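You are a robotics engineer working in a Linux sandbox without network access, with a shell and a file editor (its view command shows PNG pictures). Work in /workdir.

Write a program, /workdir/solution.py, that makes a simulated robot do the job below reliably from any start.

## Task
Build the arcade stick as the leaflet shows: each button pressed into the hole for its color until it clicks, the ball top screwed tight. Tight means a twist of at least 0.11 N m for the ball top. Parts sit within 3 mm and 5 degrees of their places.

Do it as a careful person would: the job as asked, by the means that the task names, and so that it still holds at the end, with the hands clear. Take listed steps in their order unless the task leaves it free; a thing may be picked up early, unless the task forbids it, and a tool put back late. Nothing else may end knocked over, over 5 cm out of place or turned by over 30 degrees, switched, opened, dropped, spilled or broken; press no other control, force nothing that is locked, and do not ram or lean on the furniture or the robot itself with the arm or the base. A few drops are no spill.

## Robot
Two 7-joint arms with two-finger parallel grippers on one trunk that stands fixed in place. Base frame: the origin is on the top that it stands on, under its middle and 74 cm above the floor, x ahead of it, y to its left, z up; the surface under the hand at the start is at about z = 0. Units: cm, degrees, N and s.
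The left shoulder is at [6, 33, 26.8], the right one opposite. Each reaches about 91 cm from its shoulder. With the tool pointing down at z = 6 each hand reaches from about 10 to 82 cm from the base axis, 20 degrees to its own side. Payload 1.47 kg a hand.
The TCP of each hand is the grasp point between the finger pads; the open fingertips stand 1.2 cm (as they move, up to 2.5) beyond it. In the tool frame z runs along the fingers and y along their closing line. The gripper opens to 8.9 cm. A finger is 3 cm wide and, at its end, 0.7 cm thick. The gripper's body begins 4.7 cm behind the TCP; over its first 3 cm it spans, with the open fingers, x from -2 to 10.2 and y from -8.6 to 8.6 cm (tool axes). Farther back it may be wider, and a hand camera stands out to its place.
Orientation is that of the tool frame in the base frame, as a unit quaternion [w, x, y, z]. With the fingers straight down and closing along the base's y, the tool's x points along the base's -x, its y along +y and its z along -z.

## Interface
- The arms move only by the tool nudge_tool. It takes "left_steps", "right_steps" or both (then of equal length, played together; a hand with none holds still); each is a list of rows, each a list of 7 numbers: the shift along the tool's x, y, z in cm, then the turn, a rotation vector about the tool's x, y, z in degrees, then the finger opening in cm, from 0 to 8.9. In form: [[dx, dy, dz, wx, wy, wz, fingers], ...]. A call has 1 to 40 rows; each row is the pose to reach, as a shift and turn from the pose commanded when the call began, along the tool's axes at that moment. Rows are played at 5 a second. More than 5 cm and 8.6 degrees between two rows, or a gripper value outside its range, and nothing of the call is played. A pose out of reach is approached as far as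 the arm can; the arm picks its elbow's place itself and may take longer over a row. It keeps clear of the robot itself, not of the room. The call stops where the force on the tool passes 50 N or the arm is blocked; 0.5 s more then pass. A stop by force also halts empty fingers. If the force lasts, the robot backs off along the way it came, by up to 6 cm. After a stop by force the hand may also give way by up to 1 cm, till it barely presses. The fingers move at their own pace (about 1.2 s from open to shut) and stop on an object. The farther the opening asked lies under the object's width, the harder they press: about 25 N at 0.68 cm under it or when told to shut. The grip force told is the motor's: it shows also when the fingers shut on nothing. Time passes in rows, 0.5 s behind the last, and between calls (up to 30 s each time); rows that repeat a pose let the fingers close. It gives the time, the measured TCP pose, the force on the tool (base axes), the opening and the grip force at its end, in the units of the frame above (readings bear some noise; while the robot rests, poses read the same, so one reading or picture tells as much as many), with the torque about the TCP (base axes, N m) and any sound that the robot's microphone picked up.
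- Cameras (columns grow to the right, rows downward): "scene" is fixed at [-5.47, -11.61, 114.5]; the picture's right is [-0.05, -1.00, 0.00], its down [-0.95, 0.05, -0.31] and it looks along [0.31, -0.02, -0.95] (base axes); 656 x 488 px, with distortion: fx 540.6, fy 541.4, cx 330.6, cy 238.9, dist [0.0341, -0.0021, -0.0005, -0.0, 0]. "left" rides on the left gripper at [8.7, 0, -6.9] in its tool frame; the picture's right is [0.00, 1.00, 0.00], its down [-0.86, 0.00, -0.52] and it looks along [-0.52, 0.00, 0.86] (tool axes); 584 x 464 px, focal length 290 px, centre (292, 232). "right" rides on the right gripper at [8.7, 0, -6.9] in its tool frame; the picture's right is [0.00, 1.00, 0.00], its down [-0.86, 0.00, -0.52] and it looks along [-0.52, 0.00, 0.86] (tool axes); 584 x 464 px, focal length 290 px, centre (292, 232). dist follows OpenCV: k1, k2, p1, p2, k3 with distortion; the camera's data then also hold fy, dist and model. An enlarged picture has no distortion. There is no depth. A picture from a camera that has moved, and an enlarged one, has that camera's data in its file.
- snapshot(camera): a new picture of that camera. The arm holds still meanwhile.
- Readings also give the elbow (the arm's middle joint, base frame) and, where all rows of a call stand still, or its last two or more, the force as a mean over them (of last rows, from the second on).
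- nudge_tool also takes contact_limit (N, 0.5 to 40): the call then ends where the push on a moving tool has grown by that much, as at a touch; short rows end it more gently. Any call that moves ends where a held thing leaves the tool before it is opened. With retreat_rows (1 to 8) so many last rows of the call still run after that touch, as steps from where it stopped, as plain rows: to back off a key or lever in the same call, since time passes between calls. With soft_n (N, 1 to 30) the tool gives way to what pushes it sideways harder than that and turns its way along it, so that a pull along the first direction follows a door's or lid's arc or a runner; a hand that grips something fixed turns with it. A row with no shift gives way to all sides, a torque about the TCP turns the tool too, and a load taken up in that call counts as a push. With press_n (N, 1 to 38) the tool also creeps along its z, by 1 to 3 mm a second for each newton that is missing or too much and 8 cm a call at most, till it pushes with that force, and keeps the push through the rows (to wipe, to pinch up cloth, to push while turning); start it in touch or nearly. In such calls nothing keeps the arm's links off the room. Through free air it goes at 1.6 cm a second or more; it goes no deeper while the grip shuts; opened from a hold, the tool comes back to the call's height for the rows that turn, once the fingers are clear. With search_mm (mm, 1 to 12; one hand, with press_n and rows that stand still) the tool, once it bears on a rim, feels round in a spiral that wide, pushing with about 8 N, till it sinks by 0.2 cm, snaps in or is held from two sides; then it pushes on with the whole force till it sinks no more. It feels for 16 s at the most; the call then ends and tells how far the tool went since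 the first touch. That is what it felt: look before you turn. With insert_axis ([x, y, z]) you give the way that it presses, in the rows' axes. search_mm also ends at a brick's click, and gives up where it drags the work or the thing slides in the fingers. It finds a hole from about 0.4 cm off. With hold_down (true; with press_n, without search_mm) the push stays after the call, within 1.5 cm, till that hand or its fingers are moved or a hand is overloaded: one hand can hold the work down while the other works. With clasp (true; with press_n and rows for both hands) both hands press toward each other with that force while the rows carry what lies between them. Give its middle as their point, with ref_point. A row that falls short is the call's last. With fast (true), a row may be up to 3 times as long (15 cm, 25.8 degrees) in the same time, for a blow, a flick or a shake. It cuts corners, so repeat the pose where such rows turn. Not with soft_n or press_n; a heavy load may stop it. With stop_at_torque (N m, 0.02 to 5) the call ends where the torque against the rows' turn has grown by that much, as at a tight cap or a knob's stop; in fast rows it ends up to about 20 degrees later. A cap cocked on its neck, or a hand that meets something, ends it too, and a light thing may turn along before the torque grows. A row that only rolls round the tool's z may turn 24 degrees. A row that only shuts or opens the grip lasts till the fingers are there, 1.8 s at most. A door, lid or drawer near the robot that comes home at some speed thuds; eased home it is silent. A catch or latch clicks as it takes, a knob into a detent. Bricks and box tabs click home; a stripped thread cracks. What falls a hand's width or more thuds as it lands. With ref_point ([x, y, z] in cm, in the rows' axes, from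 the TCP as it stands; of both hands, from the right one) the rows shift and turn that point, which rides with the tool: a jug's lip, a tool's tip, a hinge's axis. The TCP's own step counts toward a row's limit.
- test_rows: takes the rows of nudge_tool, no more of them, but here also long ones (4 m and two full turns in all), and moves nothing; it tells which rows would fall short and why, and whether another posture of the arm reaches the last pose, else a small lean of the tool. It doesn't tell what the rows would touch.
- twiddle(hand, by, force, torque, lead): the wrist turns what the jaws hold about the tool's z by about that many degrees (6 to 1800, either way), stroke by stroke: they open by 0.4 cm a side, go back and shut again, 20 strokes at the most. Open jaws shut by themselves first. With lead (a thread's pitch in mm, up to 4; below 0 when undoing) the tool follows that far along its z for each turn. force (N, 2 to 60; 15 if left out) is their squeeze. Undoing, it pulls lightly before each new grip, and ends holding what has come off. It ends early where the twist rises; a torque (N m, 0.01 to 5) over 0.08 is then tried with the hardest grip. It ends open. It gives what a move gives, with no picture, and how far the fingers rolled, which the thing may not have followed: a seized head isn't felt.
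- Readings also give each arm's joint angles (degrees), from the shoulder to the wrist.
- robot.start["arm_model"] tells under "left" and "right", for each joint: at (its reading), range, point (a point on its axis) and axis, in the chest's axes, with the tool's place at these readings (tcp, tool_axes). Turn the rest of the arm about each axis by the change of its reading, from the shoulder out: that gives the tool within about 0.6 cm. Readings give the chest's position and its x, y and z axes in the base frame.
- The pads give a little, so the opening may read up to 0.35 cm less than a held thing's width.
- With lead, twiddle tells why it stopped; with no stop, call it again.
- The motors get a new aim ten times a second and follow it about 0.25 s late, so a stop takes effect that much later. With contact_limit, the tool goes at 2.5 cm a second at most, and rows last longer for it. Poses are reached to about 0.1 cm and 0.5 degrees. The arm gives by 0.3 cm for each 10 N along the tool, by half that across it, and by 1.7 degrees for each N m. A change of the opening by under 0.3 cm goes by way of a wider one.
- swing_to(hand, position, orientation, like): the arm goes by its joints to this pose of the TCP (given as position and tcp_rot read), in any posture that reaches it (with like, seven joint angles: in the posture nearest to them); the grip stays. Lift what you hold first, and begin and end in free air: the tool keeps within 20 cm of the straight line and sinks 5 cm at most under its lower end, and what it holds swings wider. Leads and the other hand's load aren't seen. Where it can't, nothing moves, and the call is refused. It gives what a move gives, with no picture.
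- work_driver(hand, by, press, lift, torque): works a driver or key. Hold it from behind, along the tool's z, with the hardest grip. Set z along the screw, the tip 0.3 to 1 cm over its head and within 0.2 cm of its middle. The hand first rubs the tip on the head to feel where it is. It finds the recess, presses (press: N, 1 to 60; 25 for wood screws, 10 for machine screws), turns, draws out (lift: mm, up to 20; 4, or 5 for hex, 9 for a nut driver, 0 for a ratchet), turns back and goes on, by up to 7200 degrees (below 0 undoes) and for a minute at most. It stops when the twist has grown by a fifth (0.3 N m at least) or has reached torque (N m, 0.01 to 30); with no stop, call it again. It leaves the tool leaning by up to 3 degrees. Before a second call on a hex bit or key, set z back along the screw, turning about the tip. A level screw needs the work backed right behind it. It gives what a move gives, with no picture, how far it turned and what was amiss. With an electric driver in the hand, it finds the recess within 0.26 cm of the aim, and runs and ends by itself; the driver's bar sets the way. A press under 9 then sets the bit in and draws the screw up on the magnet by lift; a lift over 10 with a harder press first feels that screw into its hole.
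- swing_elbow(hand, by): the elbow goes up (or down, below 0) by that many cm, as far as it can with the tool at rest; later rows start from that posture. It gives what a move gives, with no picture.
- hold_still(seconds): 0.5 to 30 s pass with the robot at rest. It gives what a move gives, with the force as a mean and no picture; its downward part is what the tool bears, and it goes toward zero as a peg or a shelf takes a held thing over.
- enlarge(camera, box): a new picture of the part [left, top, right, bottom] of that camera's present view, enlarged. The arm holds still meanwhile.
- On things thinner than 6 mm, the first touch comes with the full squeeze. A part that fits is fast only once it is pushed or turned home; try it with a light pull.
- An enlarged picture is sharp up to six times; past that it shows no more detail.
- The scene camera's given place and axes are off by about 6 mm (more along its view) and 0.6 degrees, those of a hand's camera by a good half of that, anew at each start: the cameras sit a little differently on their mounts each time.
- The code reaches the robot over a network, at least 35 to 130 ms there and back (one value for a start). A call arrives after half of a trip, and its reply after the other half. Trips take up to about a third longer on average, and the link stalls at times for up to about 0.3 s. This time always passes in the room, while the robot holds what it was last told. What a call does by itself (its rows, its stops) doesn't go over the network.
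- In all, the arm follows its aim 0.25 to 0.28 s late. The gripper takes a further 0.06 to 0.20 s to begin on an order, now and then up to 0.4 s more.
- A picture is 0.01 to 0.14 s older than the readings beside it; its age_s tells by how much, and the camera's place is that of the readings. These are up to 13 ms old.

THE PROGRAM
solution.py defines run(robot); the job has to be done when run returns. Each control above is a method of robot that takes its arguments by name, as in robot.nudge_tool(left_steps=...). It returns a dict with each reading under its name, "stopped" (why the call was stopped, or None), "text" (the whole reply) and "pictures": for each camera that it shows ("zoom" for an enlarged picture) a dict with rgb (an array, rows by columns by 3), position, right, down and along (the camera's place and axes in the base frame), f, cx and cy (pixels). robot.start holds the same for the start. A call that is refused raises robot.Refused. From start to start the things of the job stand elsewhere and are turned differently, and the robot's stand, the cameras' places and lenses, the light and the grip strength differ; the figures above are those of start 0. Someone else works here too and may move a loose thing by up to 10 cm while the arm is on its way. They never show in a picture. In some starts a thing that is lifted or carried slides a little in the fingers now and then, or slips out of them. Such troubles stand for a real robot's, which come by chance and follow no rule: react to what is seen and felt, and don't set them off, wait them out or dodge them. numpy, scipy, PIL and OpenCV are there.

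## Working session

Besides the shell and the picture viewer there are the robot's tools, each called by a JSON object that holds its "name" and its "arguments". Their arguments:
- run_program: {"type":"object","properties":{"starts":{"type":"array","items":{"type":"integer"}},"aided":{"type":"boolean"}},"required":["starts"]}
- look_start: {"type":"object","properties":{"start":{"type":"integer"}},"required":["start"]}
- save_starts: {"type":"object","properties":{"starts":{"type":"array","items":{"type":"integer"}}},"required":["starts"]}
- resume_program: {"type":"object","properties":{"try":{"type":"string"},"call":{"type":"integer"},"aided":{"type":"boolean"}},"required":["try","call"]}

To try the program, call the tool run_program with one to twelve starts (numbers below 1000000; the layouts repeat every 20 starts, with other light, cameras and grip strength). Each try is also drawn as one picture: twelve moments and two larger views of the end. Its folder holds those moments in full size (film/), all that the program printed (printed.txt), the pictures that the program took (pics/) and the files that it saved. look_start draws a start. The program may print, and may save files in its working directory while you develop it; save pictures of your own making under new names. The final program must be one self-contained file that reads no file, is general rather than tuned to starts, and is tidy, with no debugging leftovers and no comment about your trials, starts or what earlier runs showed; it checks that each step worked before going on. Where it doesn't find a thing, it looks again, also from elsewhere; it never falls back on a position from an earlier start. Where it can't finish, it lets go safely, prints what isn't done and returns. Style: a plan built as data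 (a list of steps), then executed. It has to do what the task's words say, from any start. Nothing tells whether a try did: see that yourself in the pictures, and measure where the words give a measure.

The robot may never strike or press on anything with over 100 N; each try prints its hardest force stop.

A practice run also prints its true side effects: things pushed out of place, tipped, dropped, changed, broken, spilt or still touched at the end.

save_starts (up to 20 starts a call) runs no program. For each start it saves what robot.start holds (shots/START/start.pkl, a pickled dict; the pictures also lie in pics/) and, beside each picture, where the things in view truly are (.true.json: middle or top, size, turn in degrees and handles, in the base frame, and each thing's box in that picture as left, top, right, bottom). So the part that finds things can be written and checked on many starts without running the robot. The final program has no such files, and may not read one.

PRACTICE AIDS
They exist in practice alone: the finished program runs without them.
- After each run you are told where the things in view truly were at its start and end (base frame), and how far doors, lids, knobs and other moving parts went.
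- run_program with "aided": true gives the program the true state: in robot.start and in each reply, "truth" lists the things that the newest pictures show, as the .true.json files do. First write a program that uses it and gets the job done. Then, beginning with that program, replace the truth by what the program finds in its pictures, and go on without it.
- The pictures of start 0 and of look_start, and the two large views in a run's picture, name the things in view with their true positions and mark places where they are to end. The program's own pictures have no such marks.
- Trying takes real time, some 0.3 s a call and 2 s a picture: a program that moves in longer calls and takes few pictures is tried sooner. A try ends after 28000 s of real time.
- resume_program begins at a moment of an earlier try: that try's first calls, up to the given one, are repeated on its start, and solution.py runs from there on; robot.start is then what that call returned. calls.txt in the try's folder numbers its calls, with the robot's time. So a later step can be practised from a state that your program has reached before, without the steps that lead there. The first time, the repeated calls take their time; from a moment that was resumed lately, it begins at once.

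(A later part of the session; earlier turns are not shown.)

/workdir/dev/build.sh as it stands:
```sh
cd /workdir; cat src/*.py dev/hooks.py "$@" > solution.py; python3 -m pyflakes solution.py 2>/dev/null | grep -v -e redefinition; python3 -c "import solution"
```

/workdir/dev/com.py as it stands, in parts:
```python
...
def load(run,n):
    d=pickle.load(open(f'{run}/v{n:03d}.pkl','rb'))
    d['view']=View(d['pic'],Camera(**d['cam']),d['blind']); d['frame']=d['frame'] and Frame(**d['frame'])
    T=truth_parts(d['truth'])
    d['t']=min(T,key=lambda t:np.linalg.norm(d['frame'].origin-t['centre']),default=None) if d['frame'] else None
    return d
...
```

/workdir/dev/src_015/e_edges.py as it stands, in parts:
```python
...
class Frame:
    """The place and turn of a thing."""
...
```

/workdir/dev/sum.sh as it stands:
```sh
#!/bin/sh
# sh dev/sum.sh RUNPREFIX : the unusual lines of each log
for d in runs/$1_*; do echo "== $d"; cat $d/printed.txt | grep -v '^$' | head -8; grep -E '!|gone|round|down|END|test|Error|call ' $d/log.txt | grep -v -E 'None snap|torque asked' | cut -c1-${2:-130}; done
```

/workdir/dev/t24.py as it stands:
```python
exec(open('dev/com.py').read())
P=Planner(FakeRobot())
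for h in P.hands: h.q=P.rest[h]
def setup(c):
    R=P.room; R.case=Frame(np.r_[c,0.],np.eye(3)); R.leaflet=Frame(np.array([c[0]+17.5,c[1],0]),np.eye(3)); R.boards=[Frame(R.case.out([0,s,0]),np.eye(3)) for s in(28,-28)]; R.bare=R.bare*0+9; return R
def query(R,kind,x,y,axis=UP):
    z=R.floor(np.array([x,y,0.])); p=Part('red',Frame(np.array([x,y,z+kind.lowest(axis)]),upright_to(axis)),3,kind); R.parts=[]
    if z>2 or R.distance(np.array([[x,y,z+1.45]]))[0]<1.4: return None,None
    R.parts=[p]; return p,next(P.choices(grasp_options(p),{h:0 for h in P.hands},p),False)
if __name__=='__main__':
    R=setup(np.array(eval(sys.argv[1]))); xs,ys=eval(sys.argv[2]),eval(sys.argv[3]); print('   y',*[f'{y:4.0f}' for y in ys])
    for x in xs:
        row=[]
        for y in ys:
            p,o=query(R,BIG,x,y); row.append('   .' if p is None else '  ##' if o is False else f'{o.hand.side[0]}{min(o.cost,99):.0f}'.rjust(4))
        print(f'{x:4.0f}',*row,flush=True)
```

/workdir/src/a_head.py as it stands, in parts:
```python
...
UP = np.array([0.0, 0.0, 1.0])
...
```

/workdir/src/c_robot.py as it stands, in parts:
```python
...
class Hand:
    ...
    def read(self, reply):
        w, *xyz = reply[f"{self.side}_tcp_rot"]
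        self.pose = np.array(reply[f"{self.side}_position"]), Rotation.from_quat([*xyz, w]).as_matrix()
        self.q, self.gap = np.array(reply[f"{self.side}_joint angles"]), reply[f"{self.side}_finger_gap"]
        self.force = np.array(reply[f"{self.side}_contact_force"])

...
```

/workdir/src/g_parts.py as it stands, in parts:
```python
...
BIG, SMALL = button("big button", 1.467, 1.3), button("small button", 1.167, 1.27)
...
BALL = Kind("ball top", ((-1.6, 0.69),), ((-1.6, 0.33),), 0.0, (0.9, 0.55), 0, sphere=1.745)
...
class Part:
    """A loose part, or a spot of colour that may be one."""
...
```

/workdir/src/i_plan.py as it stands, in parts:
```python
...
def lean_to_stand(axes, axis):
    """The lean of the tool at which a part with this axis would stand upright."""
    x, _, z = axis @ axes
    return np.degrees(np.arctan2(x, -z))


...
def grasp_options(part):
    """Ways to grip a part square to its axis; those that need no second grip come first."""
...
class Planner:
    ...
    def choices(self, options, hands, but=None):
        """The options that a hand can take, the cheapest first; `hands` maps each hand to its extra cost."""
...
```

```bash
cd /workdir && cat src/b_kin.py; cat > dev/t27.py <<'E'
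exec(open('dev/t24.py').read().split("if __name__")[0])
R=setup(np.array([31.,0]))
for xy in [(7.7,-2.4),(7,0),(6,3),(9,-5)]:
  for kind in (SMALL,BIG):
    p,o=query(R,kind,*xy); print(xy,kind.name,o and (o.hand.side,round(o.cost,1),round(lean_to_stand(o.axes,UP))))
    if p is None: continue
    R.parts.append(Part('red',Frame(np.array([12.4,1.5,1.6]),np.eye(3)),3.5,BALL))
    o=next(P.choices(grasp_options(p),{h:0 for h in P.hands},p),False); print('   with ball',o and (o.hand.side,round(o.cost,1),round(lean_to_stand(o.axes,UP))))
E
time python dev/t27.py; sh dev/build.sh
```

```text
# ---------------------------------------------------------------- the robot's shape

CAMERA_AT = np.array([8.7, 0.0, -6.9])
CAMERA_ALONG = unit([-0.5162, 0.0, 0.8564])
FULL_OPEN = 8.9

# Link, two ends and radius, from the shoulder of the right arm with all joints at zero.
LINK_SHAPES = [
    (0, (1.3, 0, -20.7), (1.3, 0, -20.7), 5.35), (0, (-6, 0, -24), (-3, 0, -24), 2.5),
    (0, (0, 0, -17), (0, 0, -12), 4.7), (1, (0, 0, -8), (0, 0, 0), 4.9),
    (2, (0, 7, 0), (0, 7, 7), 5.0), (2, (0, 4, 11), (0, 0, 18), 4.6),
    (3, (0, 0, 22), (5.25, -1, 29.3), 4.6), (4, (5.25, -7, 29.3), (-1, -6, 37), 4.4),
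    (4, (-2, -3, 41), (-2.5, 0, 45), 4.0), (5, (-2.5, 0, 48), (-2.5, 0, 52), 3.9),
    (5, (-2.5, -3, 55), (-2.5, -6, 59), 3.0), (5, (-2.5, -6.5, 61), (-2.5, -6.5, 63.5), 3.4),
    (6, (-2.5, -1, 63.5), (-10.1, 0, 63.5), 4.3), (6, (-10.1, 0, 66), (-10.1, 0, 70), 4.0)]
TRUNK = np.vstack([chain((0, 0, 0), (0, 0, 4.5), 5.0), chain((-10, 0, 9.8), (6, 0, 9.8), 2.4, 0.9),
                   chain((0, 0, 11), (-19, 0, 72), 2.3, 1.4)])
TRUNK_CORE = TRUNK - [0, 0, 0, 1.3]     # an arm may come closer to the trunk than to an arm


def fingertip(gap):
    """How far the fingertips stand beyond the TCP at this opening."""
    return float(np.sqrt(5.5 ** 2 - (gap / 2 - 0.9) ** 2) - 3.0)


@lru_cache
def hand_balls(gap):
    """The gripper with its camera as balls in the tool frame."""
    tip, half = fingertip(gap), gap / 2
    balls = [chain((9.0, 0, -7.0), (9.0, 0, -7.5), 1.9), chain((7.5, 0, -9), (4, 0, -13), 1.0),
             chain((0, 0, -15), (0, 0, -17), 4.4)]
    for s in (-1, 1):
        for x in (-1.15, -0.4, 0.4, 1.15):
            balls.append(chain((x, s * (half + 0.35), tip - 0.35), (x, s * (half + 0.35), tip - 1.0), 0.38, 2))
        for x in (-0.8, 0.8):
            balls.append(chain((x, s * (half + 0.7), tip - 1.7), (x, s * (half + 0.8), tip - 4.5), 0.75, 1.4))
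        knuckle = (0, s * (5.0 + 0.22 * gap), -8.3 + 0.22 * gap)
        balls.append(chain((0, s * (half + 1.4), tip - 5.5), knuckle, 1.6))
        balls.append(chain((0, s * 2.3, -8.3), (0, s * 1.6, -12), 3.3))
        balls.append(chain((-4.4, s * 0.75, -9.2), (-4.4, s * 0.75, -11.0), 1.5, 2))
    return np.vstack(balls)


def ball_gaps(a, b):
    """The least distance between two sets of balls, for each of a batch."""
    squares = (a[..., :3] ** 2).sum(-1)[..., :, None] + (b[..., :3] ** 2).sum(-1)[..., None, :]
    apart = np.sqrt(np.maximum(squares - 2 * a[..., :3] @ np.swapaxes(b[..., :3], -1, -2), 0))
    return (apart - a[..., :, None, 3] - b[..., None, :, 3]).min((-2, -1))


def placed(balls, position, axes):
    """Balls of the tool frame, carried to a batch of tool poses."""
    centres = balls[:, :3] @ np.swapaxes(axes, -1, -2) + position[..., None, :]
    return np.concatenate([centres, np.broadcast_to(balls[:, 3:], centres.shape[:-1] + (1,))], -1)


class Arm:
    """Kinematics of one arm, for batches of postures."""

    def __init__(self, start, side):
        model, chest = start["arm_model"][side], np.array(start["chest position"])
        self.mirror = -1 if side == "left" else 1
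        self.limits = np.array(model["range"])
        self.axis, self.point = unit(model["axis"]), np.array(model["point"]) + chest
        rot, shift = (a[0] for a in self.links(-np.array([model["at"]])))
        self.axis = np.einsum("kij,kj->ki", rot[:7], self.axis)
        self.point = np.einsum("kij,kj->ki", rot[:7], self.point) + shift[:7]
        self.tcp = rot[7] @ (np.array(model["tcp"]) + chest) + shift[7]
        self.tool = rot[7] @ np.array(model["tool_axes"]).T
        self.shoulder = self.point[0]
        shapes = [(link, chain(a, b, radius)) for link, a, b, radius in LINK_SHAPES]
        self.link_of = np.concatenate([np.full(len(balls), link) for link, balls in shapes])
        self.balls = np.vstack([balls for _, balls in shapes]) * [1, self.mirror, 1, 1] + [*self.shoulder, 0]

    def links(self, q):
        rot, shift = np.tile(np.eye(3), (len(q), 8, 1, 1)), np.zeros((len(q), 8, 3))
        for k in range(7):
            rot[:, k + 1] = rot[:, k] @ turn(q[:, k, None] * self.axis[k])
            shift[:, k + 1] = shift[:, k] + (rot[:, k] - rot[:, k + 1]) @ self.point[k]
        return rot, shift

    def poses(self, q):
        rot, shift = self.links(q)
        return rot[:, 7] @ self.tcp + shift[:, 7], rot[:, 7] @ self.tool

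    def body(self, q):
        rot, shift = self.links(q)
        centres = np.einsum("nkij,kj->nki", rot[:, self.link_of], self.balls[:, :3]) + shift[:, self.link_of]
        return np.concatenate([centres, np.broadcast_to(self.balls[:, 3:], centres.shape[:2] + (1,))], -1)

    def seeds(self, position, axes, swivel):
        """Elbow-up postures close to the given tool poses."""
        wrist = position - 24.7 * axes[:, :, 2] - self.shoulder
        towards = np.arctan2(wrist[:, 1], wrist[:, 0])
        out, up = np.maximum(np.hypot(wrist[:, 0], wrist[:, 1]) - 7.6, 8), wrist[:, 2]
        reach = np.clip(np.hypot(out, up), 15, 63)
        q2 = 80 - np.degrees(np.arctan2(up, out) + np.arccos((reach ** 2 - 346) / (59.6 * reach)))
        q4 = 203 - np.degrees(np.arccos((2120 - reach ** 2) / 2092))
        camera = np.arctan2(axes[:, 1, 0], axes[:, 0, 0])
        zero = np.zeros(len(position))
        return np.c_[self.mirror * np.degrees(towards), q2, zero + swivel, q4, zero, 180 - q2 - q4,
                     self.mirror * np.degrees(towards - camera)]

    def solve(self, position, axes, q):
        """Postures for tool poses, with the third joint kept as in q; and whether each is good."""
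        q, free = np.array(q, float), [0, 1, 3, 4, 5, 6]
        for _ in range(14):
            rot, shift = self.links(q)
            tcp = rot[:, 7] @ self.tcp + shift[:, 7]
            twist = np.radians(rotvec(axes @ np.swapaxes(rot[:, 7] @ self.tool, 1, 2)))
            error = np.c_[position - tcp, 20 * twist]
            if np.abs(error).max() < 1e-3:
                break
            axis = np.einsum("nkij,kj->nki", rot[:, free], self.axis[free])
            point = np.einsum("nkij,kj->nki", rot[:, free], self.point[free]) + shift[:, free]
            jac = np.concatenate([np.cross(axis, tcp[:, None] - point), 20 * axis], -1)
            step = np.linalg.solve(jac @ np.swapaxes(jac, 1, 2) + 0.5 * np.eye(6), jac @ error[..., None])[..., 0]
            q[:, free] += np.degrees(step / np.maximum(1, np.abs(step).max(1, keepdims=True) / 0.5))
        q[:, [0, 4, 6]] = (q[:, [0, 4, 6]] + 180) % 360 - 180
        within = ((q > self.limits[:, 0] + 3) & (q < self.limits[:, 1] - 3)).all(1)
        return q, within & (np.linalg.norm(error, axis=1) < 0.1)

    def self_clearance(self, q, hand):
        """The room between the arm's far end, the arm's root and the trunk."""
        body, gripper = self.body(q), placed(hand[hand[:, 3] > 0.5], *self.poses(q))
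        far = np.concatenate([body[:, self.link_of >= 5], gripper], 1)
        return np.minimum.reduce([ball_gaps(far, body[:, self.link_of <= 2]),
                                  ball_gaps(gripper, body[:, np.isin(self.link_of, (3, 4))]),
                                  ball_gaps(np.concatenate([body[:, self.link_of >= 2], gripper], 1), TRUNK_CORE)])

(7.7, -2.4) small button ('right', np.float64(10.6), 50)
   with ball ('right', np.float64(10.6), 50)
(7.7, -2.4) big button ('right', np.float64(10.6), 50)
   with ball ('right', np.float64(11.2), 50)
(7, 0) small button False
   with ball False
(7, 0) big button ('right', np.float64(16.5), 50)
   with ball ('right', np.float64(16.5), 50)
(6, 3) small button ('left', np.float64(12.6), 50)
   with ball ('left', np.float64(14.1), -30)
(6, 3) big button ('left', np.float64(12.6), 50)
   with ball ('left', np.float64(14.6), 50)
(9, -5) small button ('right', np.float64(5.2), -15)
   with ball ('right', np.float64(5.2), -15)
(9, -5) big button ('right', np.float64(5.2), -15)
   with ball ('right', np.float64(5.2), -15)
real	1m20.565s
user	1m31.344s
sys	0m11.127s
```

{"name": "run_program", "arguments": {"starts": [63,41,42,47,49,50], "aided": true}}

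```text
start 63: the program ran to its end; ended at 1461 s after 816 calls; force stops 0; side effects: none; picture: runs/019_start63/film.png
truly, at the start (base frame, cm): arcade stick case middle [31.5, 0.0, 4.7], turned -90.0 degrees; dust washer middle [31.5, 21.5, 1.9], turned -90.0 degrees; shaft cover middle [16.7, 15.0, 1.3], turned -135.0 degrees; ball top middle [43.7, 29.2, 1.7], turned -1.0 degrees; big teal button middle [23.9, -37.6, 2.3], turned -138.0 degrees; big orange button middle [15.4, 3.1, 1.4], turned -93.0 degrees; big yellow button middle [52.0, -24.1, 1.4], turned -124.0 degrees; big purple button middle [37.1, -46.9, 1.4], turned 60.0 degrees; big yellow button middle [24.6, -43.6, 1.4], turned -17.0 degrees; big purple button middle [49.2, -30.2, 1.4], turned -98.0 degrees; big teal button middle [37.7, -36.7, 2.3], turned -154.0 degrees; big orange button middle [31.5, -34.5, 2.3], turned -90.0 degrees; small white button middle [29.8, 43.0, 1.4], turned 86.0 degrees; small red button middle [16.3, 28.6, 1.4], turned 61.0 degrees; small green button middle [20.8, 43.8, 1.4], turned -75.0 degrees; small white button middle [19.0, 15.3, 1.3], turned 125.0 degrees
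truly, at the end (base frame, cm): arcade stick case middle [31.5, 0.0, 4.7], turned -90.0 degrees; dust washer middle [30.3, 8.5, 5.7], turned 120.0 degrees; shaft cover middle [30.3, 8.5, 7.1], turned -171.0 degrees; ball top middle [30.3, 8.5, 10.0], turned -65.0 degrees; big teal button middle [29.0, -7.2, 5.0], turned -60.0 degrees; big orange button middle [33.2, -3.3, 5.0], turned -140.0 degrees; big purple button middle [29.0, -3.3, 5.0], turned 64.0 degrees; big yellow button middle [33.2, -7.2, 5.0], turned 19.0 degrees; big purple button middle [32.6, -11.1, 5.0], turned -53.0 degrees; big teal button middle [31.9, 0.6, 5.0], turned -153.0 degrees; big orange button middle [28.4, -11.1, 5.0], turned -59.0 degrees; small white button middle [38.2, -11.1, 5.0], turned -62.0 degrees; small red button middle [38.2, -3.3, 5.0], turned 4.0 degrees; small green button middle [38.2, -7.2, 5.0], turned 44.0 degrees; small white button middle [38.2, 0.6, 5.0], turned 90.0 degrees
Not done: yellow big button in hole 9: none is to be found within reach

start 41: the program ran to its end; ended at 1236 s after 794 calls; force stops 0; side effects: none; picture: runs/019_start41/film.png
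truly, at the start (base frame, cm): arcade stick case middle [26.5, -15.0, 4.7], turned -90.0 degrees; dust washer middle [26.5, 6.5, 1.9], turned -90.0 degrees; shaft cover middle [38.3, 12.7, 0.7], turned -91.0 degrees; ball top middle [12.4, 1.5, 1.7], turned -155.0 degrees; big teal button middle [26.5, -43.0, 2.3], turned -90.0 degrees; big yellow button middle [36.2, -54.4, 1.8], turned 35.0 degrees; big purple button middle [42.6, -55.6, 1.4], turned -142.0 degrees; big yellow button middle [38.0, -45.9, 1.8], turned 98.0 degrees; big purple button middle [8.1, -58.0, 1.4], turned 165.0 degrees; big teal button middle [8.4, -44.7, 1.4], turned 146.0 degrees; big orange button middle [27.8, -56.1, 1.6], turned 176.0 degrees; small white button middle [8.4, 11.2, 1.4], turned -96.0 degrees; small red button middle [26.5, 13.0, 2.3], turned -90.0 degrees; small green button middle [12.8, -6.3, 1.4], turned -144.0 degrees; small white button middle [41.8, 18.2, 1.4], turned 99.0 degrees; leaflet middle [54.2, -15.2, 13.3], turned -85.0 degrees
truly, at the end (base frame, cm): arcade stick case middle [26.5, -15.0, 4.7], turned -90.0 degrees; dust washer middle [25.3, -6.5, 5.7], turned 176.0 degrees; shaft cover middle [25.3, -6.5, 7.1], turned -96.0 degrees; ball top middle [25.3, -6.5, 10.0], turned 113.0 degrees; big teal button middle [26.9, -14.4, 5.0], turned -41.0 degrees; big orange button middle [23.4, -26.1, 5.0], turned -123.0 degrees; big yellow button middle [22.7, -14.4, 5.0], turned 58.0 degrees; big purple button middle [24.0, -18.3, 5.0], turned -98.0 degrees; big yellow button middle [28.2, -22.2, 5.0], turned -169.0 degrees; big purple button middle [27.6, -26.1, 5.0], turned -87.0 degrees; big teal button middle [24.0, -22.2, 5.0], turned -79.0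 degrees; big orange button middle [28.2, -18.3, 5.0], turned -147.0 degrees; small white button middle [33.2, -14.4, 5.0], turned 99.0 degrees; small red button middle [33.2, -18.3, 5.0], turned -169.0 degrees; small green button middle [33.2, -22.2, 5.0], turned -64.0 degrees; small white button middle [33.2, -26.1, 5.0], turned 128.0 degrees

start 42: the program ran to its end; ended at 1096 s after 678 calls; force stops 0; side effects: none; picture: runs/019_start42/film.png
truly, at the start (base frame, cm): arcade stick case middle [31.5, 0.0, 4.7], turned -90.0 degrees; dust washer middle [31.5, 21.5, 1.9], turned -90.0 degrees; shaft cover middle [44.6, 1.2, 1.3], turned -166.0 degrees; ball top middle [43.5, 23.9, 1.7], turned -13.0 degrees; big teal button middle [49.9, -27.6, 1.4], turned 1.0 degrees; big orange button middle [15.6, 4.8, 1.4], turned 45.0 degrees; big yellow button middle [38.0, -21.5, 2.3], turned -90.0 degrees; big purple button middle [11.7, -14.0, 1.4], turned 45.0 degrees; big yellow button middle [29.1, -43.0, 1.4], turned -36.0 degrees; big purple button middle [36.6, -43.4, 1.4], turned -83.0 degrees; big teal button middle [15.2, -39.3, 1.4], turned 164.0 degrees; big orange button middle [44.8, -45.6, 1.4], turned -36.0 degrees; small white button middle [18.2, 32.6, 1.3], turned 90.0 degrees; small green button middle [31.8, 42.7, 1.4], turned 58.0 degrees; small white button middle [50.0, 25.6, 1.4], turned 17.0 degrees; stick parts board middle [31.5, 28.0, 1.2], turned -90.0 degrees
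truly, at the end (base frame, cm): arcade stick case middle [31.5, 0.0, 4.7], turned -90.0 degrees; dust washer middle [30.3, 8.4, 5.7], turned -66.0 degrees; shaft cover middle [30.3, 8.5, 7.1], turned -139.0 degrees; ball top middle [30.3, 8.5, 10.0], turned -93.0 degrees; big teal button middle [31.9, 0.6, 5.0], turned -146.0 degrees; big orange button middle [33.2, -3.3, 5.0], turned 57.0 degrees; big yellow button middle [33.2, -7.2, 5.0], turned -62.0 degrees; big purple button middle [29.0, -3.3, 5.0], turned -18.0 degrees; big yellow button middle [27.7, 0.6, 5.0], turned -80.0 degrees; big purple button middle [32.6, -11.1, 5.0], turned 100.0 degrees; big teal button middle [29.0, -7.2, 5.0], turned -135.0 degrees; big orange button middle [28.4, -11.1, 5.0], turned -9.0 degrees; small white button middle [38.2, 0.6, 5.0], turned 65.0 degrees; small red button middle [38.2, -3.3, 5.0], turned 177.0 degrees; small green button middle [38.2, -7.2, 5.0], turned 44.0 degrees; small white button middle [38.2, -11.1, 5.0], turned 5.0 degrees

start 47: the program ran to its end; ended at 988 s after 579 calls; force stops 0; side effects: none; picture: runs/019_start47/film.png
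truly, at the start (base frame, cm): arcade stick case middle [31.5, -20.0, 4.7], turned -90.0 degrees; dust washer middle [31.5, 1.5, 1.9], turned -90.0 degrees; shaft cover middle [45.0, -1.6, 1.3], turned 79.0 degrees; ball top middle [18.4, 4.9, 1.7], turned -142.0 degrees; big orange button middle [12.2, -49.2, 1.4], turned 68.0 degrees; big yellow button middle [35.8, -57.2, 2.3], turned -14.0 degrees; big purple button middle [43.4, -44.6, 1.4], turned -103.0 degrees; big yellow button middle [16.4, -17.4, 1.4], turned -119.0 degrees; big purple button middle [45.4, -55.7, 1.4], turned 76.0 degrees; big teal button middle [34.4, -64.5, 1.4], turned 130.0 degrees; big orange button middle [18.6, -62.9, 1.4], turned -161.0 degrees; small white button middle [44.4, 6.9, 1.4], turned 34.0 degrees; small red button middle [44.8, -6.4, 1.4], turned -170.0 degrees; small green button middle [11.4, 10.4, 1.4], turned -102.0 degrees; small white button middle [16.1, 20.2, 1.4], turned 50.0 degrees; leaflet middle [58.2, -12.0, 13.3], turned -91.0 degrees
truly, at the end (base frame, cm): arcade stick case middle [31.5, -20.0, 4.7], turned -90.0 degrees; dust washer middle [30.3, -11.5, 5.7], turned 44.0 degrees; shaft cover middle [30.3, -11.5, 7.1], turned 71.0 degrees; ball top middle [30.3, -11.5, 10.0], turned 35.0 degrees; big teal button middle [31.9, -19.4, 5.0], turned 84.0 degrees; big orange button middle [28.4, -31.1, 5.0], turned -155.0 degrees; big yellow button middle [27.7, -19.4, 5.0], turned -48.0 degrees; big purple button middle [29.0, -23.3, 5.0], turned -106.0 degrees; big yellow button middle [33.2, -27.2, 5.0], turned -43.0 degrees; big purple button middle [32.6, -31.1, 5.0], turned 151.0 degrees; big teal button middle [29.0, -27.2, 5.0], turned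 -94.0 degrees; big orange button middle [33.2, -23.3, 5.0], turned -146.0 degrees; small white button middle [38.2, -19.4, 5.0], turned 170.0 degrees; small red button middle [38.2, -23.3, 5.0], turned 163.0 degrees; small green button middle [38.2, -27.2, 5.0], turned -118.0 degrees; small white button middle [38.2, -31.1, 5.0], turned 171.0 degrees

start 49: the program ran to its end; ended at 976 s after 603 calls; force stops 0; side effects: none; picture: runs/019_start49/film.png
truly, at the start (base frame, cm): arcade stick case middle [31.5, -20.0, 4.7], turned -90.0 degrees; dust washer middle [31.5, 1.5, 1.9], turned -90.0 degrees; shaft cover middle [15.1, 5.9, 1.3], turned -178.0 degrees; ball top middle [22.3, 23.9, 1.7], turned 47.0 degrees; big teal button middle [16.8, -53.5, 1.4], turned -55.0 degrees; big orange button middle [16.8, -41.9, 1.4], turned 10.0 degrees; big yellow button middle [24.1, -53.2, 2.3], turned -56.0 degrees; big purple button middle [39.8, -66.0, 1.4], turned 90.0 degrees; big yellow button middle [38.0, -49.2, 2.3], turned -49.0 degrees; big purple button middle [49.1, -48.1, 1.4], turned 173.0 degrees; big teal button middle [31.7, -62.1, 1.4], turned -18.0 degrees; big orange button middle [23.4, -65.9, 1.4], turned 59.0 degrees; small white button middle [32.9, 23.1, 1.4], turned 12.0 degrees; small red button middle [46.6, 9.1, 1.4], turned -140.0 degrees; small green button middle [10.1, -5.4, 1.4], turned 17.0 degrees; small white button middle [43.5, -1.9, 1.4], turned -108.0 degrees
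truly, at the end (base frame, cm): arcade stick case middle [31.5, -20.0, 4.7], turned -90.0 degrees; dust washer middle [30.3, -11.5, 5.7], turned 119.0 degrees; shaft cover middle [30.3, -11.5, 7.1], turned 119.0 degrees; ball top middle [30.3, -11.5, 10.0], turned -2.0 degrees; big teal button middle [31.9, -19.4, 5.0], turned -57.0 degrees; big orange button middle [28.4, -31.1, 5.0], turned 101.0 degrees; big yellow button middle [33.2, -27.2, 5.0], turned 49.0 degrees; big purple button middle [29.0, -23.3, 5.0], turned 116.0 degrees; big yellow button middle [27.7, -19.4, 5.0], turned -109.0 degrees; big purple button middle [32.6, -31.1, 5.0], turned -176.0 degrees; big teal button middle [29.0, -27.2, 5.0], turned 74.0 degrees; big orange button middle [33.2, -23.3, 5.0], turned -162.0 degrees; small white button middle [38.2, -19.4, 5.0], turned 149.0 degrees; small red button middle [38.2, -23.3, 5.0], turned 117.0 degrees; small green button middle [38.2, -27.2, 5.0], turned -82.0 degrees; small white button middle [38.2, -31.1, 5.0], turned 86.0 degrees

start 50: the program ran to its end; ended at 1029 s after 636 calls; force stops 0; side effects: none; picture: runs/019_start50/film.png
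truly, at the start (base frame, cm): arcade stick case middle [31.5, -10.0, 4.7], turned -90.0 degrees; dust washer middle [31.5, 11.5, 1.9], turned -90.0 degrees; shaft cover middle [52.1, 18.9, 1.3], turned 72.0 degrees; ball top middle [45.4, 15.9, 1.7], turned 11.0 degrees; big yellow button middle [40.4, -51.9, 1.4], turned -150.0 degrees; big purple button middle [15.7, -28.5, 1.4], turned -115.0 degrees; big yellow button middle [57.3, -40.1, 1.4], turned -35.0 degrees; big purple button middle [37.3, -42.9, 2.3], turned 47.0 degrees; big teal button middle [24.6, -44.0, 2.3], turned -158.0 degrees; big orange button middle [17.2, -19.7, 1.4], turned -122.0 degrees; small white button middle [24.1, 31.2, 1.4], turned -53.0 degrees; small red button middle [17.8, 23.4, 1.4], turned -132.0 degrees; small green button middle [10.4, 5.9, 1.4], turned 31.0 degrees; small white button middle [16.1, -10.6, 1.4], turned -10.0 degrees; leaflet middle [58.6, -12.5, 13.3], turned -93.0 degrees; big button board middle [31.5, -38.0, 0.5], turned -90.0 degrees
truly, at the end (base frame, cm): arcade stick case middle [31.5, -10.0, 4.7], turned -90.0 degrees; dust washer middle [30.3, -1.5, 5.7], turned -75.0 degrees; shaft cover middle [30.3, -1.5, 7.1], turned -144.0 degrees; ball top middle [30.3, -1.5, 10.0], turned -96.0 degrees; big teal button middle [31.9, -9.4, 5.0], turned -100.0 degrees; big orange button middle [28.4, -21.1, 5.0], turned 170.0 degrees; big yellow button middle [27.7, -9.4, 5.0], turned -108.0 degrees; big purple button middle [32.6, -21.1, 5.0], turned -38.0 degrees; big yellow button middle [33.2, -17.2, 5.0], turned 102.0 degrees; big purple button middle [29.0, -13.3, 5.0], turned 76.0 degrees; big teal button middle [29.0, -17.2, 5.0], turned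 -70.0 degrees; big orange button middle [33.2, -13.3, 5.0], turned -89.0 degrees; small white button middle [38.2, -9.4, 5.0], turned 108.0 degrees; small red button middle [38.2, -13.3, 5.0], turned 107.0 degrees; small green button middle [38.2, -17.2, 5.0], turned 87.0 degrees; small white button middle [38.2, -21.1, 5.0], turned 21.0 degrees
```

```bash
cd /workdir; sh dev/sum.sh 019 150 | head -120; grep -n -A22 'hole 9' runs/019_start63/log.txt | cut -c1-220 | head -70
```

```text
== runs/019_start41
354/243   down [22.8 14.4  0.9] 6 lean 54 [-0.04  0.04 -0.04] [0.2 0.4 0.6] right [ 78.7  36.4   1.8 150.1  19.3 -60.5   1.6] 
594/428   down [ 32.4 -38.4   0.9] 0 lean -30 [-0.02  0.01  0.01] [-0.2 -0.6  1. ] right [-30.3  -7.3  -0.6 162.1  44.5  43.5  36.3] 
682/488   down [22.8 14.4  0.9] 0 lean -30 [ 0.03  0.04 -0.01] [-0.1 -0.1  1.4] left [ 28.5 -14.9  -0.1 170.1  52.1  38.6  43. ] 
798/580   down [ 32.4 -38.4   0.9] 45 lean 15 [-0.15 -0.03 -0.04] [-0.4 -0.1 -0.4] left [68.5 59.6  1.4 61.4  0.6 44.3 -6. ] 
844/608   down [ 32.4 -38.4   0.9] 45 lean 17 [ 0.01  0.1  -0.01] [ 0.   1.2 -0.3] right [-12.  -20.    5.4 176.5 -41.   17.4  92. ] 
875/632   down [ 32.4 -38.4   0.9] 45 lean 16 [ 0.06  0.06 -0.02] [-0.5  0.4  0.9] right [-11.6 -20.3   4.4 176.3 -39.5  17.8  89.7] 
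935/683   down [27.6 19.2  0.9] 12 lean 48 [ 0.01  0.01 -0.39] [ 0.9 -0.2  0.7] right [ 58.5  34.    3.  141.9 -13.4 -43.7  -0.9] 
1236/794 END real 1714 cpu 152 
== runs/019_start42
138/73   down [30.  31.2  0.9] 70 lean -31 [-0.02 -0.03  0.03] [-0.8 -1.   1.6] right [59.2 56.4  2.  66.5 34.1 61.6 72.8] 
178/102   down [30.  31.2  0.9] 12 lean 58 [ 0.   -0.05 -0.25] [ 0.5 -0.7  0.6] right [  49.1   67.     5.8   57.2   53.9   76.5 -121.8] 
656/466   down [ 32.4 -21.6   0.9] 0 lean -30 [ 0.13 -0.01 -0.04] [-0.3  0.8 -0.4] right [  5.4  -4.8   0.2 159.8  48.1  41.7  39.4] 
1096/678 END real 1506 cpu 121 
== runs/019_start47
988/579 END real 1320 cpu 98 
== runs/019_start49
586/431   down [ 32.4 -43.2   0.9] 0 lean -20 [-0.03  0.03 -0.03] [ 0.1 -0.3  0.1] right [-12.9  -2.    0.3 153.3 -18.3  45.3 -28. ] 
976/603 END real 1298 cpu 105 
== runs/019_start50
278/192   ! it has moved 
310/213   down [ 32.4 -33.6   0.9] 0 lean -30 [ 0.1  -0.08 -0.07] [0.2 0.  0.2] right [-23.1  -6.2   2.2 160.8  41.8  45.5  34. ] 
1029/636 END real 1432 cpu 114 
== runs/019_start63
Not done: yellow big button in hole 9: none is to be found within reach
140/75   down [ 37.2 -26.4   0.9] 12 lean 48 [ 0.03  0.04 -0.05] [-0.3  0.5  0.9] left [  47.8   53.6   -0.6   77.6   57.4   62.5 -122.1] 
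453/306     call swing_to None thud 
455/307     call swing_to stopped (right hand): the held thing left the tool; the commanded pose is now the measured one None 
455/307   ! it slipped out of the fingers 
546/349   round [31.47 -0.01  0.  ] 0.98 0.93 [('white', array([-5.62, 40.63,  1.4 ]), 1.0), ('orange', array([34.39, -4.77,  7.  ]), 1.0), ('teal', a
720/456   round [31.48 -0.02  0.  ] 0.99 0.93 [('white', array([38.12, 61.41,  1.4 ]), 1.0), ('white', array([34.63, 59.51,  1.4 ]), 1.0), ('white', a
818/497   round [31.48 -0.01  0.  ] 0.98 0.94 [('white', array([-5.67, 40.69,  1.4 ]), 1.0), ('white', array([ 49.42, -60.46,   1.4 ]), 1.0)] 
1024/634   round [31.47 -0.03  0.  ] 0.98 0.92 [('purple', array([ 61.35, -61.05,   1.4 ]), 1.0), ('white', array([-5.8 ,  9.81,  1.4 ]), 1.0)] 
1113/675   round [31.47 -0.01  0.  ] 0.97 0.93 [('white', array([31.5 , -4.15,  7.  ]), 1.0), ('white', array([-5.6 , 40.67,  1.4 ]), 1.0)] 
1461/816 END real 1775 cpu 170 
113:627/414 yellow big button in hole 9 
114-720/456   round [31.48 -0.02  0.  ] 0.99 0.93 [('white', array([38.12, 61.41,  1.4 ]), 1.0), ('white', array([34.63, 59.51,  1.4 ]), 1.0), ('white', array([ -6.15, -27.22,   1.4 ]), 1.0), ('white', array([ -5.83, -15
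115-818/497   round [31.48 -0.01  0.  ] 0.98 0.94 [('white', array([-5.67, 40.69,  1.4 ]), 1.0), ('white', array([ 49.42, -60.46,   1.4 ]), 1.0)] 
116-818/497 purple big button in hole 10 
117-826/501   examine purple [ 36.95 -47.06   1.4 ] big button purple 0.91 tilt 0 ERR [-0.1  -0.01 -0.04] big purple button T0 #39
118-832/506   again [-0.03  0.03 -0.01] 0.89 tilt 0 ERR [-0.13  0.02 -0.05] big purple button T0 #40
119-836/508   pick right 0.9 lean 0 [-0.04  0.02  0.  ] [-23.1  -0.8  -1.1 156.    0.1  24.7 -54.5] 
120-837/509   grip 3.32 [-0.04  0.02  0.01] 
121-844/514   case [-0.08  0.01  0.02] 0.74 
122-844/515   load [ 0.06 -0.09 -0.06] -0.1 0.81 0.84 3.32 tilt 0 ERR [-0.09  0.02 -0.04] big purple button T0 #41
123-845/517   case [-0.08  0.    0.03] 0.79 
124-845/518   load [ 0.09 -0.03 -0.07] -0.0 0.85 0.85 3.32 tilt 0 ERR [-0.06  0.01  0.02] big purple button T0 #42
125-851/520   lead 0.9 0.96 False [ 0.08 -0.01 -0.96] [ 49.1  -3.3   3.2 147.7   0.1  35.5  22. ] 
126-861/527     call nudge_tool None snap 
127-861/527   press -0.06 9.8 [False, True] 
128-862/528 teal big button in hole 11 
129-867/533   examine teal [ 23.52 -37.77   2.27] big button teal 0.9 tilt 0 ERR [-0.11 -0.02  0.01] big teal button T0 #43
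130-872/538   again [-0.    0.01 -0.05] 0.88 tilt 0 ERR [-0.11 -0.02 -0.04] big teal button T0 #44
131-875/540   pick right 1.7 lean -10 [ 0.03 -0.06  0.  ] [-10.6 -29.5  -0.1 177.2  -6.5  41.5 -20.2] 
132-878/541   grip 3.32 [ 0.03 -0.06  0.01] 
133-883/546   case [-0.08 -0.    0.02] 0.77 
134-883/547   load [ 0.08 -0.13 -0.05] -10.0 0.81 0.83 3.32 tilt 1 ERR [-0.16  0.    0.02] big teal button T1 #45
135-885/549   case [-0.07  0.    0.01] 0.78 
--
152:938/592 yellow big button in hole 9 
153-1024/634   round [31.47 -0.03  0.  ] 0.98 0.92 [('purple', array([ 61.35, -61.05,   1.4 ]), 1.0), ('white', array([-5.8 ,  9.81,  1.4 ]), 1.0)] 
154-1113/675   round [31.47 -0.01  0.  ] 0.97 0.93 [('white', array([31.5 , -4.15,  7.  ]), 1.0), ('white', array([-5.6 , 40.67,  1.4 ]), 1.0)] 
155-1113/675 dust washer on the shaft 
156-1119/679   examine white [ 49.32 -60.37   1.4 ] small button None 0.58 tilt 113 ERR [ -7.78 -47.07   0.07] big yellow button T0 #51
157-1126/684   examine white [31.62 21.59  2.3 ] dust washer white 0.94 tilt 0 ERR [-0.1  -0.02  0.  ] dust washer T0 #52
158-1132/690   again [0. 0. 0.] 0.93 tilt 0 ERR [-0.09 -0.02  0.01] dust washer T0 #53
159-1136/692   pick right 1.7 lean 0 [ 0.02 -0.06  0.05] [ 63.4  38.6   1.9  94.8  -1.8  46.8 -23.9] 
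160-1138/693   grip 3.59 [ 0.03 -0.05  0.09] 
161-1147/699   case [-0.09 -0.01  0.01] 0.8 
162-1147/700   load [-0.12  0.08  0.07] 0.6 0.82 0.89 3.59 tilt 0 ERR [-0.13 -0.   -0.06] dust washer T0 #54
163-1148/702   case [-0.1  -0.02  0.02] 0.82 
164-1148/703   load [-0.09  0.1   0.01] 0.4 0.84 0.84 3.59 tilt 0 ERR [-0.11  0.02  0.02] dust washer T1 #55
165-1156/705   lead 2.8 2.81 False [-0.01 -0.01 -2.81] [ 60.6  14.3  -0.9 124.5  -0.3  41.8 119.8] 
166-1164/711   case [-0.09  0.02 -0.01] 0.86 
167-1164/712   seat [-0.01  0.   -0.  ] 0.8 tilt 0 ERR [-0.12  0.02 -0.01] dust washer T0 #56
168-1164/712 shaft cover on the shaft 
169-1168/716   examine red [16.6  14.57  1.37] shaft cover red 0.91 tilt 1 ERR [-0.07 -0.07  0.06] shaft cover T0 #57
170-1174/722   again [ 0.01  0.03 -0.05] 0.91 tilt 1 ERR [-0.06 -0.04  0.01] shaft cover T0 #58
171-1178/724   pick right 0.5 lean 0 [-0.    0.02 -0.01] [ 76.   21.2   1.5 125.1  -1.   33.7 108.2] 
172-1180/725   grip 1.35 [-0.    0.01 -0.03] 
173-1186/731   case [-0.09 -0.01  0.03] 0.82 
174-1186/732   load [-0.    0.13 -0.01] 0.1 0.75 0.74 1.35 tilt 0 ERR [-0.12  0.02  0.01] shaft cover T0 #59
```

View /workdir/runs/019_start63/film.png

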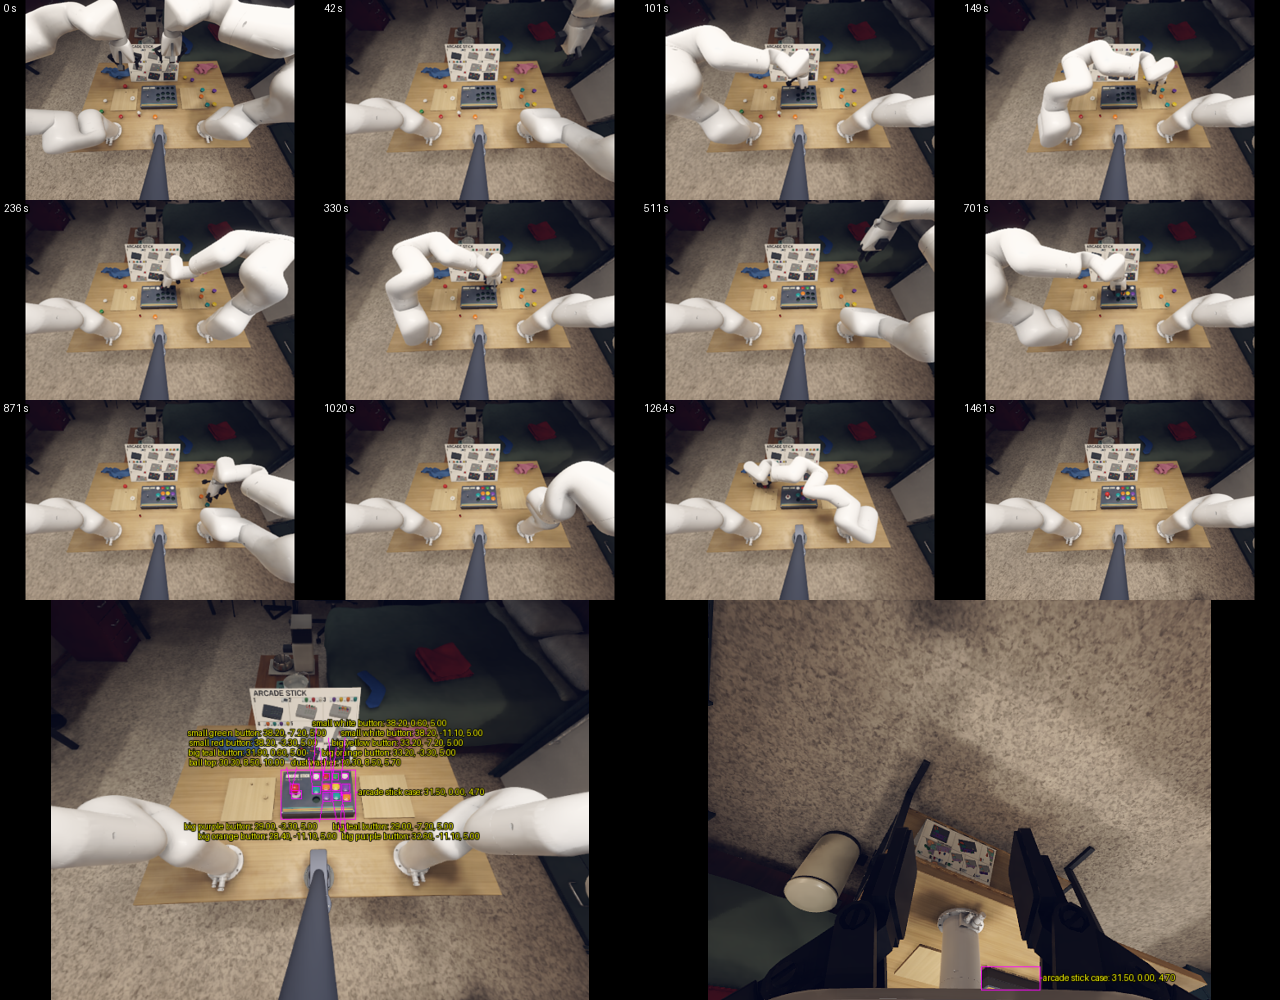

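```bash
cd /workdir && sed -n 78,113p runs/019_start63/log.txt | cut -c1-420; python - <<'E'
import pickle,glob
for f in sorted(glob.glob('runs/019_start63/v*.pkl'))[26:]:
    T=pickle.load(open(f,'rb'))['truth']
    print(f[-8:],[(t['centre'],t['tilt']) for t in T if 'yellow' in t['name'] and 'centre' in t])
E
ls runs/019_start63/film; grep -n -B2 -A2 '^30[3-7]' runs/019_start63/calls.txt | cut -c1-300
```

```text
422/281   lead 0.9 0.84 False [ 0.04  0.02 -0.84] [ 47.6   1.8  -4.  141.6  17.   37.8  74.8] 
432/288     call nudge_tool None snap 
432/288   press -0.02 5.8 [False, True] 
434/289 yellow big button in hole 7 
439/295   examine yellow [ 52.14 -23.82   1.4 ] big button yellow 0.91 tilt 1 ERR [-0.14  0.05 -0.  ] big yellow button T0 #29
443/300   again [0.03 0.02 0.01] 0.94 tilt 0 ERR [-0.11  0.06  0.  ] big yellow button T0 #30
447/302   pick right 1.0 lean 0 [-0.01 -0.    0.02] [ 11.4  18.1  -0.3 129.2  -0.1  32.7 116.4] 
449/303   grip 3.33 [-0.01 -0.    0.03] 
453/306     call swing_to None thud 
455/307     call swing_to stopped (right hand): the held thing left the tool; the commanded pose is now the measured one None 
455/307   ! it slipped out of the fingers 
546/349   round [31.47 -0.01  0.  ] 0.98 0.93 [('white', array([-5.62, 40.63,  1.4 ]), 1.0), ('orange', array([34.39, -4.77,  7.  ]), 1.0), ('teal', array([28.73, -5.67,  7.  ]), 1.0)] 
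551/353   examine yellow [ 24.38 -44.03   1.4 ] big button yellow 0.94 tilt 1 ERR [-0.12  0.04  0.02] big yellow button T0 #31
556/358   again [ 0.   -0.01 -0.05] 0.91 tilt 0 ERR [-0.12  0.03 -0.03] big yellow button T0 #32
560/360   pick right 1.7 lean 10 [-0.02 -0.05  0.  ] [ -32.7  -23.9   -4.4  176.9   14.3   31.4 -124.3] 
562/361   grip 3.32 [-0.01 -0.06  0.02] 
568/366   case [-0.05  0.02  0.01] 0.77 
568/367   load [-0.01 -0.1  -0.04] 9.8 0.81 0.81 3.26 tilt 0 ERR [-0.11 -0.02  0.03] big yellow button T1 #33
569/369   case [-0.08  0.02  0.01] 0.78 
569/370   load [ 0.09 -0.11 -0.08] 9.8 0.84 0.85 3.26 tilt 0 ERR [-0.16 -0.04  0.05] big yellow button T1 #34
574/372   lead 0.9 0.91 False [-0.   -0.07 -0.91] [ 38.5  -3.8   0.9 148.9  17.5  34.6 -95. ] 
584/379     call nudge_tool None snap 
584/379   press -0.02 9.6 [False, True] 
586/380 purple big button in hole 8 
591/385   examine purple [ 49.1  -30.46   1.4 ] big button purple 0.9 tilt 1 ERR [-0.07 -0.09 -0.05] big purple button T0 #35
597/391   again [-0.02  0.02 -0.01] 0.9 tilt 0 ERR [-0.09 -0.06 -0.06] big purple button T0 #36
601/393   pick right 0.5 lean 0 [ 0.06  0.01 -0.02] [  4.   13.3  -0.3 136.6  -0.1  30.3 -56.2] 
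603/394   grip 3.32 [ 0.06  0.02 -0.01] 
609/400   case [-0.04  0.    0.02] 0.77 
609/401   load [ 0.09 -0.09 -0.2 ] -0.5 0.86 0.85 3.32 tilt 0 ERR [-0.07 -0.08 -0.  ] big purple button T0 #37
611/403   case [-0.06  0.02  0.01] 0.79 
611/404   load [ 0.1  -0.11 -0.23] -0.4 0.86 0.86 3.32 tilt 0 ERR [-0.07 -0.04  0.01] big purple button T0 #38
616/406   lead 0.9 0.94 False [-0.04  0.05 -0.94] [ 38.2  -8.2   1.6 153.3  -0.5  35.1 -64.7] 
626/413     call nudge_tool None snap 
626/413   press -0.04 8.4 [False, True] 
627/414 yellow big button in hole 9 
v027.pkl [([52.0, -24.1, 1.4], 0), ([24.6, -43.6, 1.4], 0)]
v028.pkl [([52.0, -24.1, 1.4], 0), ([24.6, -43.6, 1.4], 0)]
v029.pkl [([52.0, -24.1, 1.4], 0), ([24.6, -43.6, 1.4], 0)]
v030.pkl [([52.0, -24.1, 1.4], 0), ([24.6, -43.6, 1.4], 0)]
v031.pkl [([55.9, -13.2, 1.7], 0), ([24.6, -43.6, 1.4], 0)]
v032.pkl [([55.9, -13.2, 1.7], 0), ([24.6, -43.6, 1.4], 0)]
v033.pkl [([55.9, -13.2, 1.7], 0), ([33.2, -7.2, 11.2], 1)]
v034.pkl [([55.9, -13.2, 1.7], 0), ([33.2, -7.1, 8.0], 1)]
v035.pkl [([55.9, -13.2, 1.7], 0), ([33.2, -7.2, 5.0], 0)]
v036.pkl [([55.9, -13.2, 1.7], 0), ([33.2, -7.2, 5.0], 0)]
v037.pkl [([55.9, -13.2, 1.7], 0), ([33.2, -7.2, 5.0], 0)]
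v038.pkl [([55.9, -13.2, 1.7], 0), ([33.2, -7.2, 5.0], 0)]
v039.pkl [([55.9, -13.2, 1.7], 0), ([33.2, -7.2, 5.0], 0)]
v040.pkl [([55.9, -13.2, 1.7], 0), ([33.2, -7.2, 5.0], 0)]
v041.pkl [([55.9, -13.2, 1.7], 0), ([33.2, -7.2, 5.0], 0)]
v042.pkl [([55.9, -13.2, 1.7], 0), ([33.2, -7.2, 5.0], 0)]
v043.pkl [([55.9, -13.2, 1.7], 0), ([33.2, -7.2, 5.0], 0)]
v044.pkl [([55.9, -13.2, 1.7], 0), ([33.2, -7.2, 5.0], 0)]
v045.pkl [([55.9, -13.2, 1.7], 0), ([33.2, -7.2, 5.0], 0)]
v046.pkl [([55.9, -13.2, 1.7], 0), ([33.2, -7.2, 5.0], 0)]
v047.pkl [([55.9, -13.2, 1.7], 0), ([33.2, -7.2, 5.0], 0)]
v048.pkl [([55.9, -13.2, 1.7], 0), ([33.2, -7.2, 5.0], 0)]
v049.pkl [([55.9, -13.2, 1.7], 0), ([33.2, -7.2, 5.0], 0)]
v050.pkl [([55.9, -13.2, 1.7], 0), ([33.2, -7.2, 5.0], 0)]
v051.pkl [([55.9, -13.2, 1.7], 0), ([33.2, -7.2, 5.0], 0)]
v052.pkl [([55.9, -13.2, 1.7], 0), ([33.2, -7.2, 5.0], 0)]
v053.pkl [([55.9, -13.2, 1.7], 0), ([33.2, -7.2, 5.0], 0)]
v054.pkl [([55.9, -13.2, 1.7], 0), ([33.2, -7.2, 5.0], 0)]
v055.pkl [([55.9, -13.2, 1.7], 0), ([33.2, -7.2, 5.0], 0)]
v056.pkl [([55.9, -13.2, 1.7], 0), ([33.2, -7.2, 5.0], 0)]
v057.pkl [([55.9, -13.2, 1.7], 0), ([33.2, -7.2, 5.0], 0)]
v058.pkl [([55.9, -13.2, 1.7], 0), ([33.2, -7.2, 5.0], 0)]
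v059.pkl [([55.9, -13.2, 1.7], 0), ([33.2, -7.2, 5.0], 0)]
v060.pkl [([55.9, -13.2, 1.7], 0), ([33.2, -7.2, 5.0], 0)]
v061.pkl [([55.9, -13.2, 1.7], 0), ([33.2, -7.2, 5.0], 0)]
v062.pkl [([55.9, -13.2, 1.7], 0), ([33.2, -7.2, 5.0], 0)]
v063.pkl [([55.9, -13.2, 1.7], 0), ([33.2, -7.2, 5.0], 0)]
v064.pkl [([55.9, -13.2, 1.7], 0), ([33.2, -7.2, 5.0], 0)]
v065.pkl [([55.9, -13.2, 1.7], 0), ([33.2, -7.2, 5.0], 0)]
v066.pkl [([55.9, -13.2, 1.7], 0), ([33.2, -7.2, 5.0], 0)]
v067.pkl [([55.9, -13.2, 1.7], 0), ([33.2, -7.2, 5.0], 0)]
v068.pkl [([55.9, -13.2, 1.7], 0), ([33.2, -7.2, 5.0], 0)]
v069.pkl [([55.9, -13.2, 1.7], 0), ([33.2, -7.2, 5.0], 0)]
v070.pkl [([55.9, -13.2, 1.7], 0), ([33.2, -7.2, 5.0], 0)]
v071.pkl [([55.9, -13.2, 1.7], 0), ([33.2, -7.2, 5.0], 0)]
00_0s.png
01_42s.png
02_101s.png
03_149s.png
04_236s.png
05_330s.png
06_511s.png
07_701s.png
08_871s.png
09_1020s.png
10_1264s.png
11_1461s.png
301-301 444.2 s swing_to
302-302 447.0 s nudge_tool
303:303 449.1 s nudge_tool
304:304 451.6 s nudge_tool
305:305 452.4 s swing_to
306:306 453.4 s swing_to
307:307 454.6 s swing_to
308-308 455.9 s swing_to
309-309 458.9 s swing_to
```

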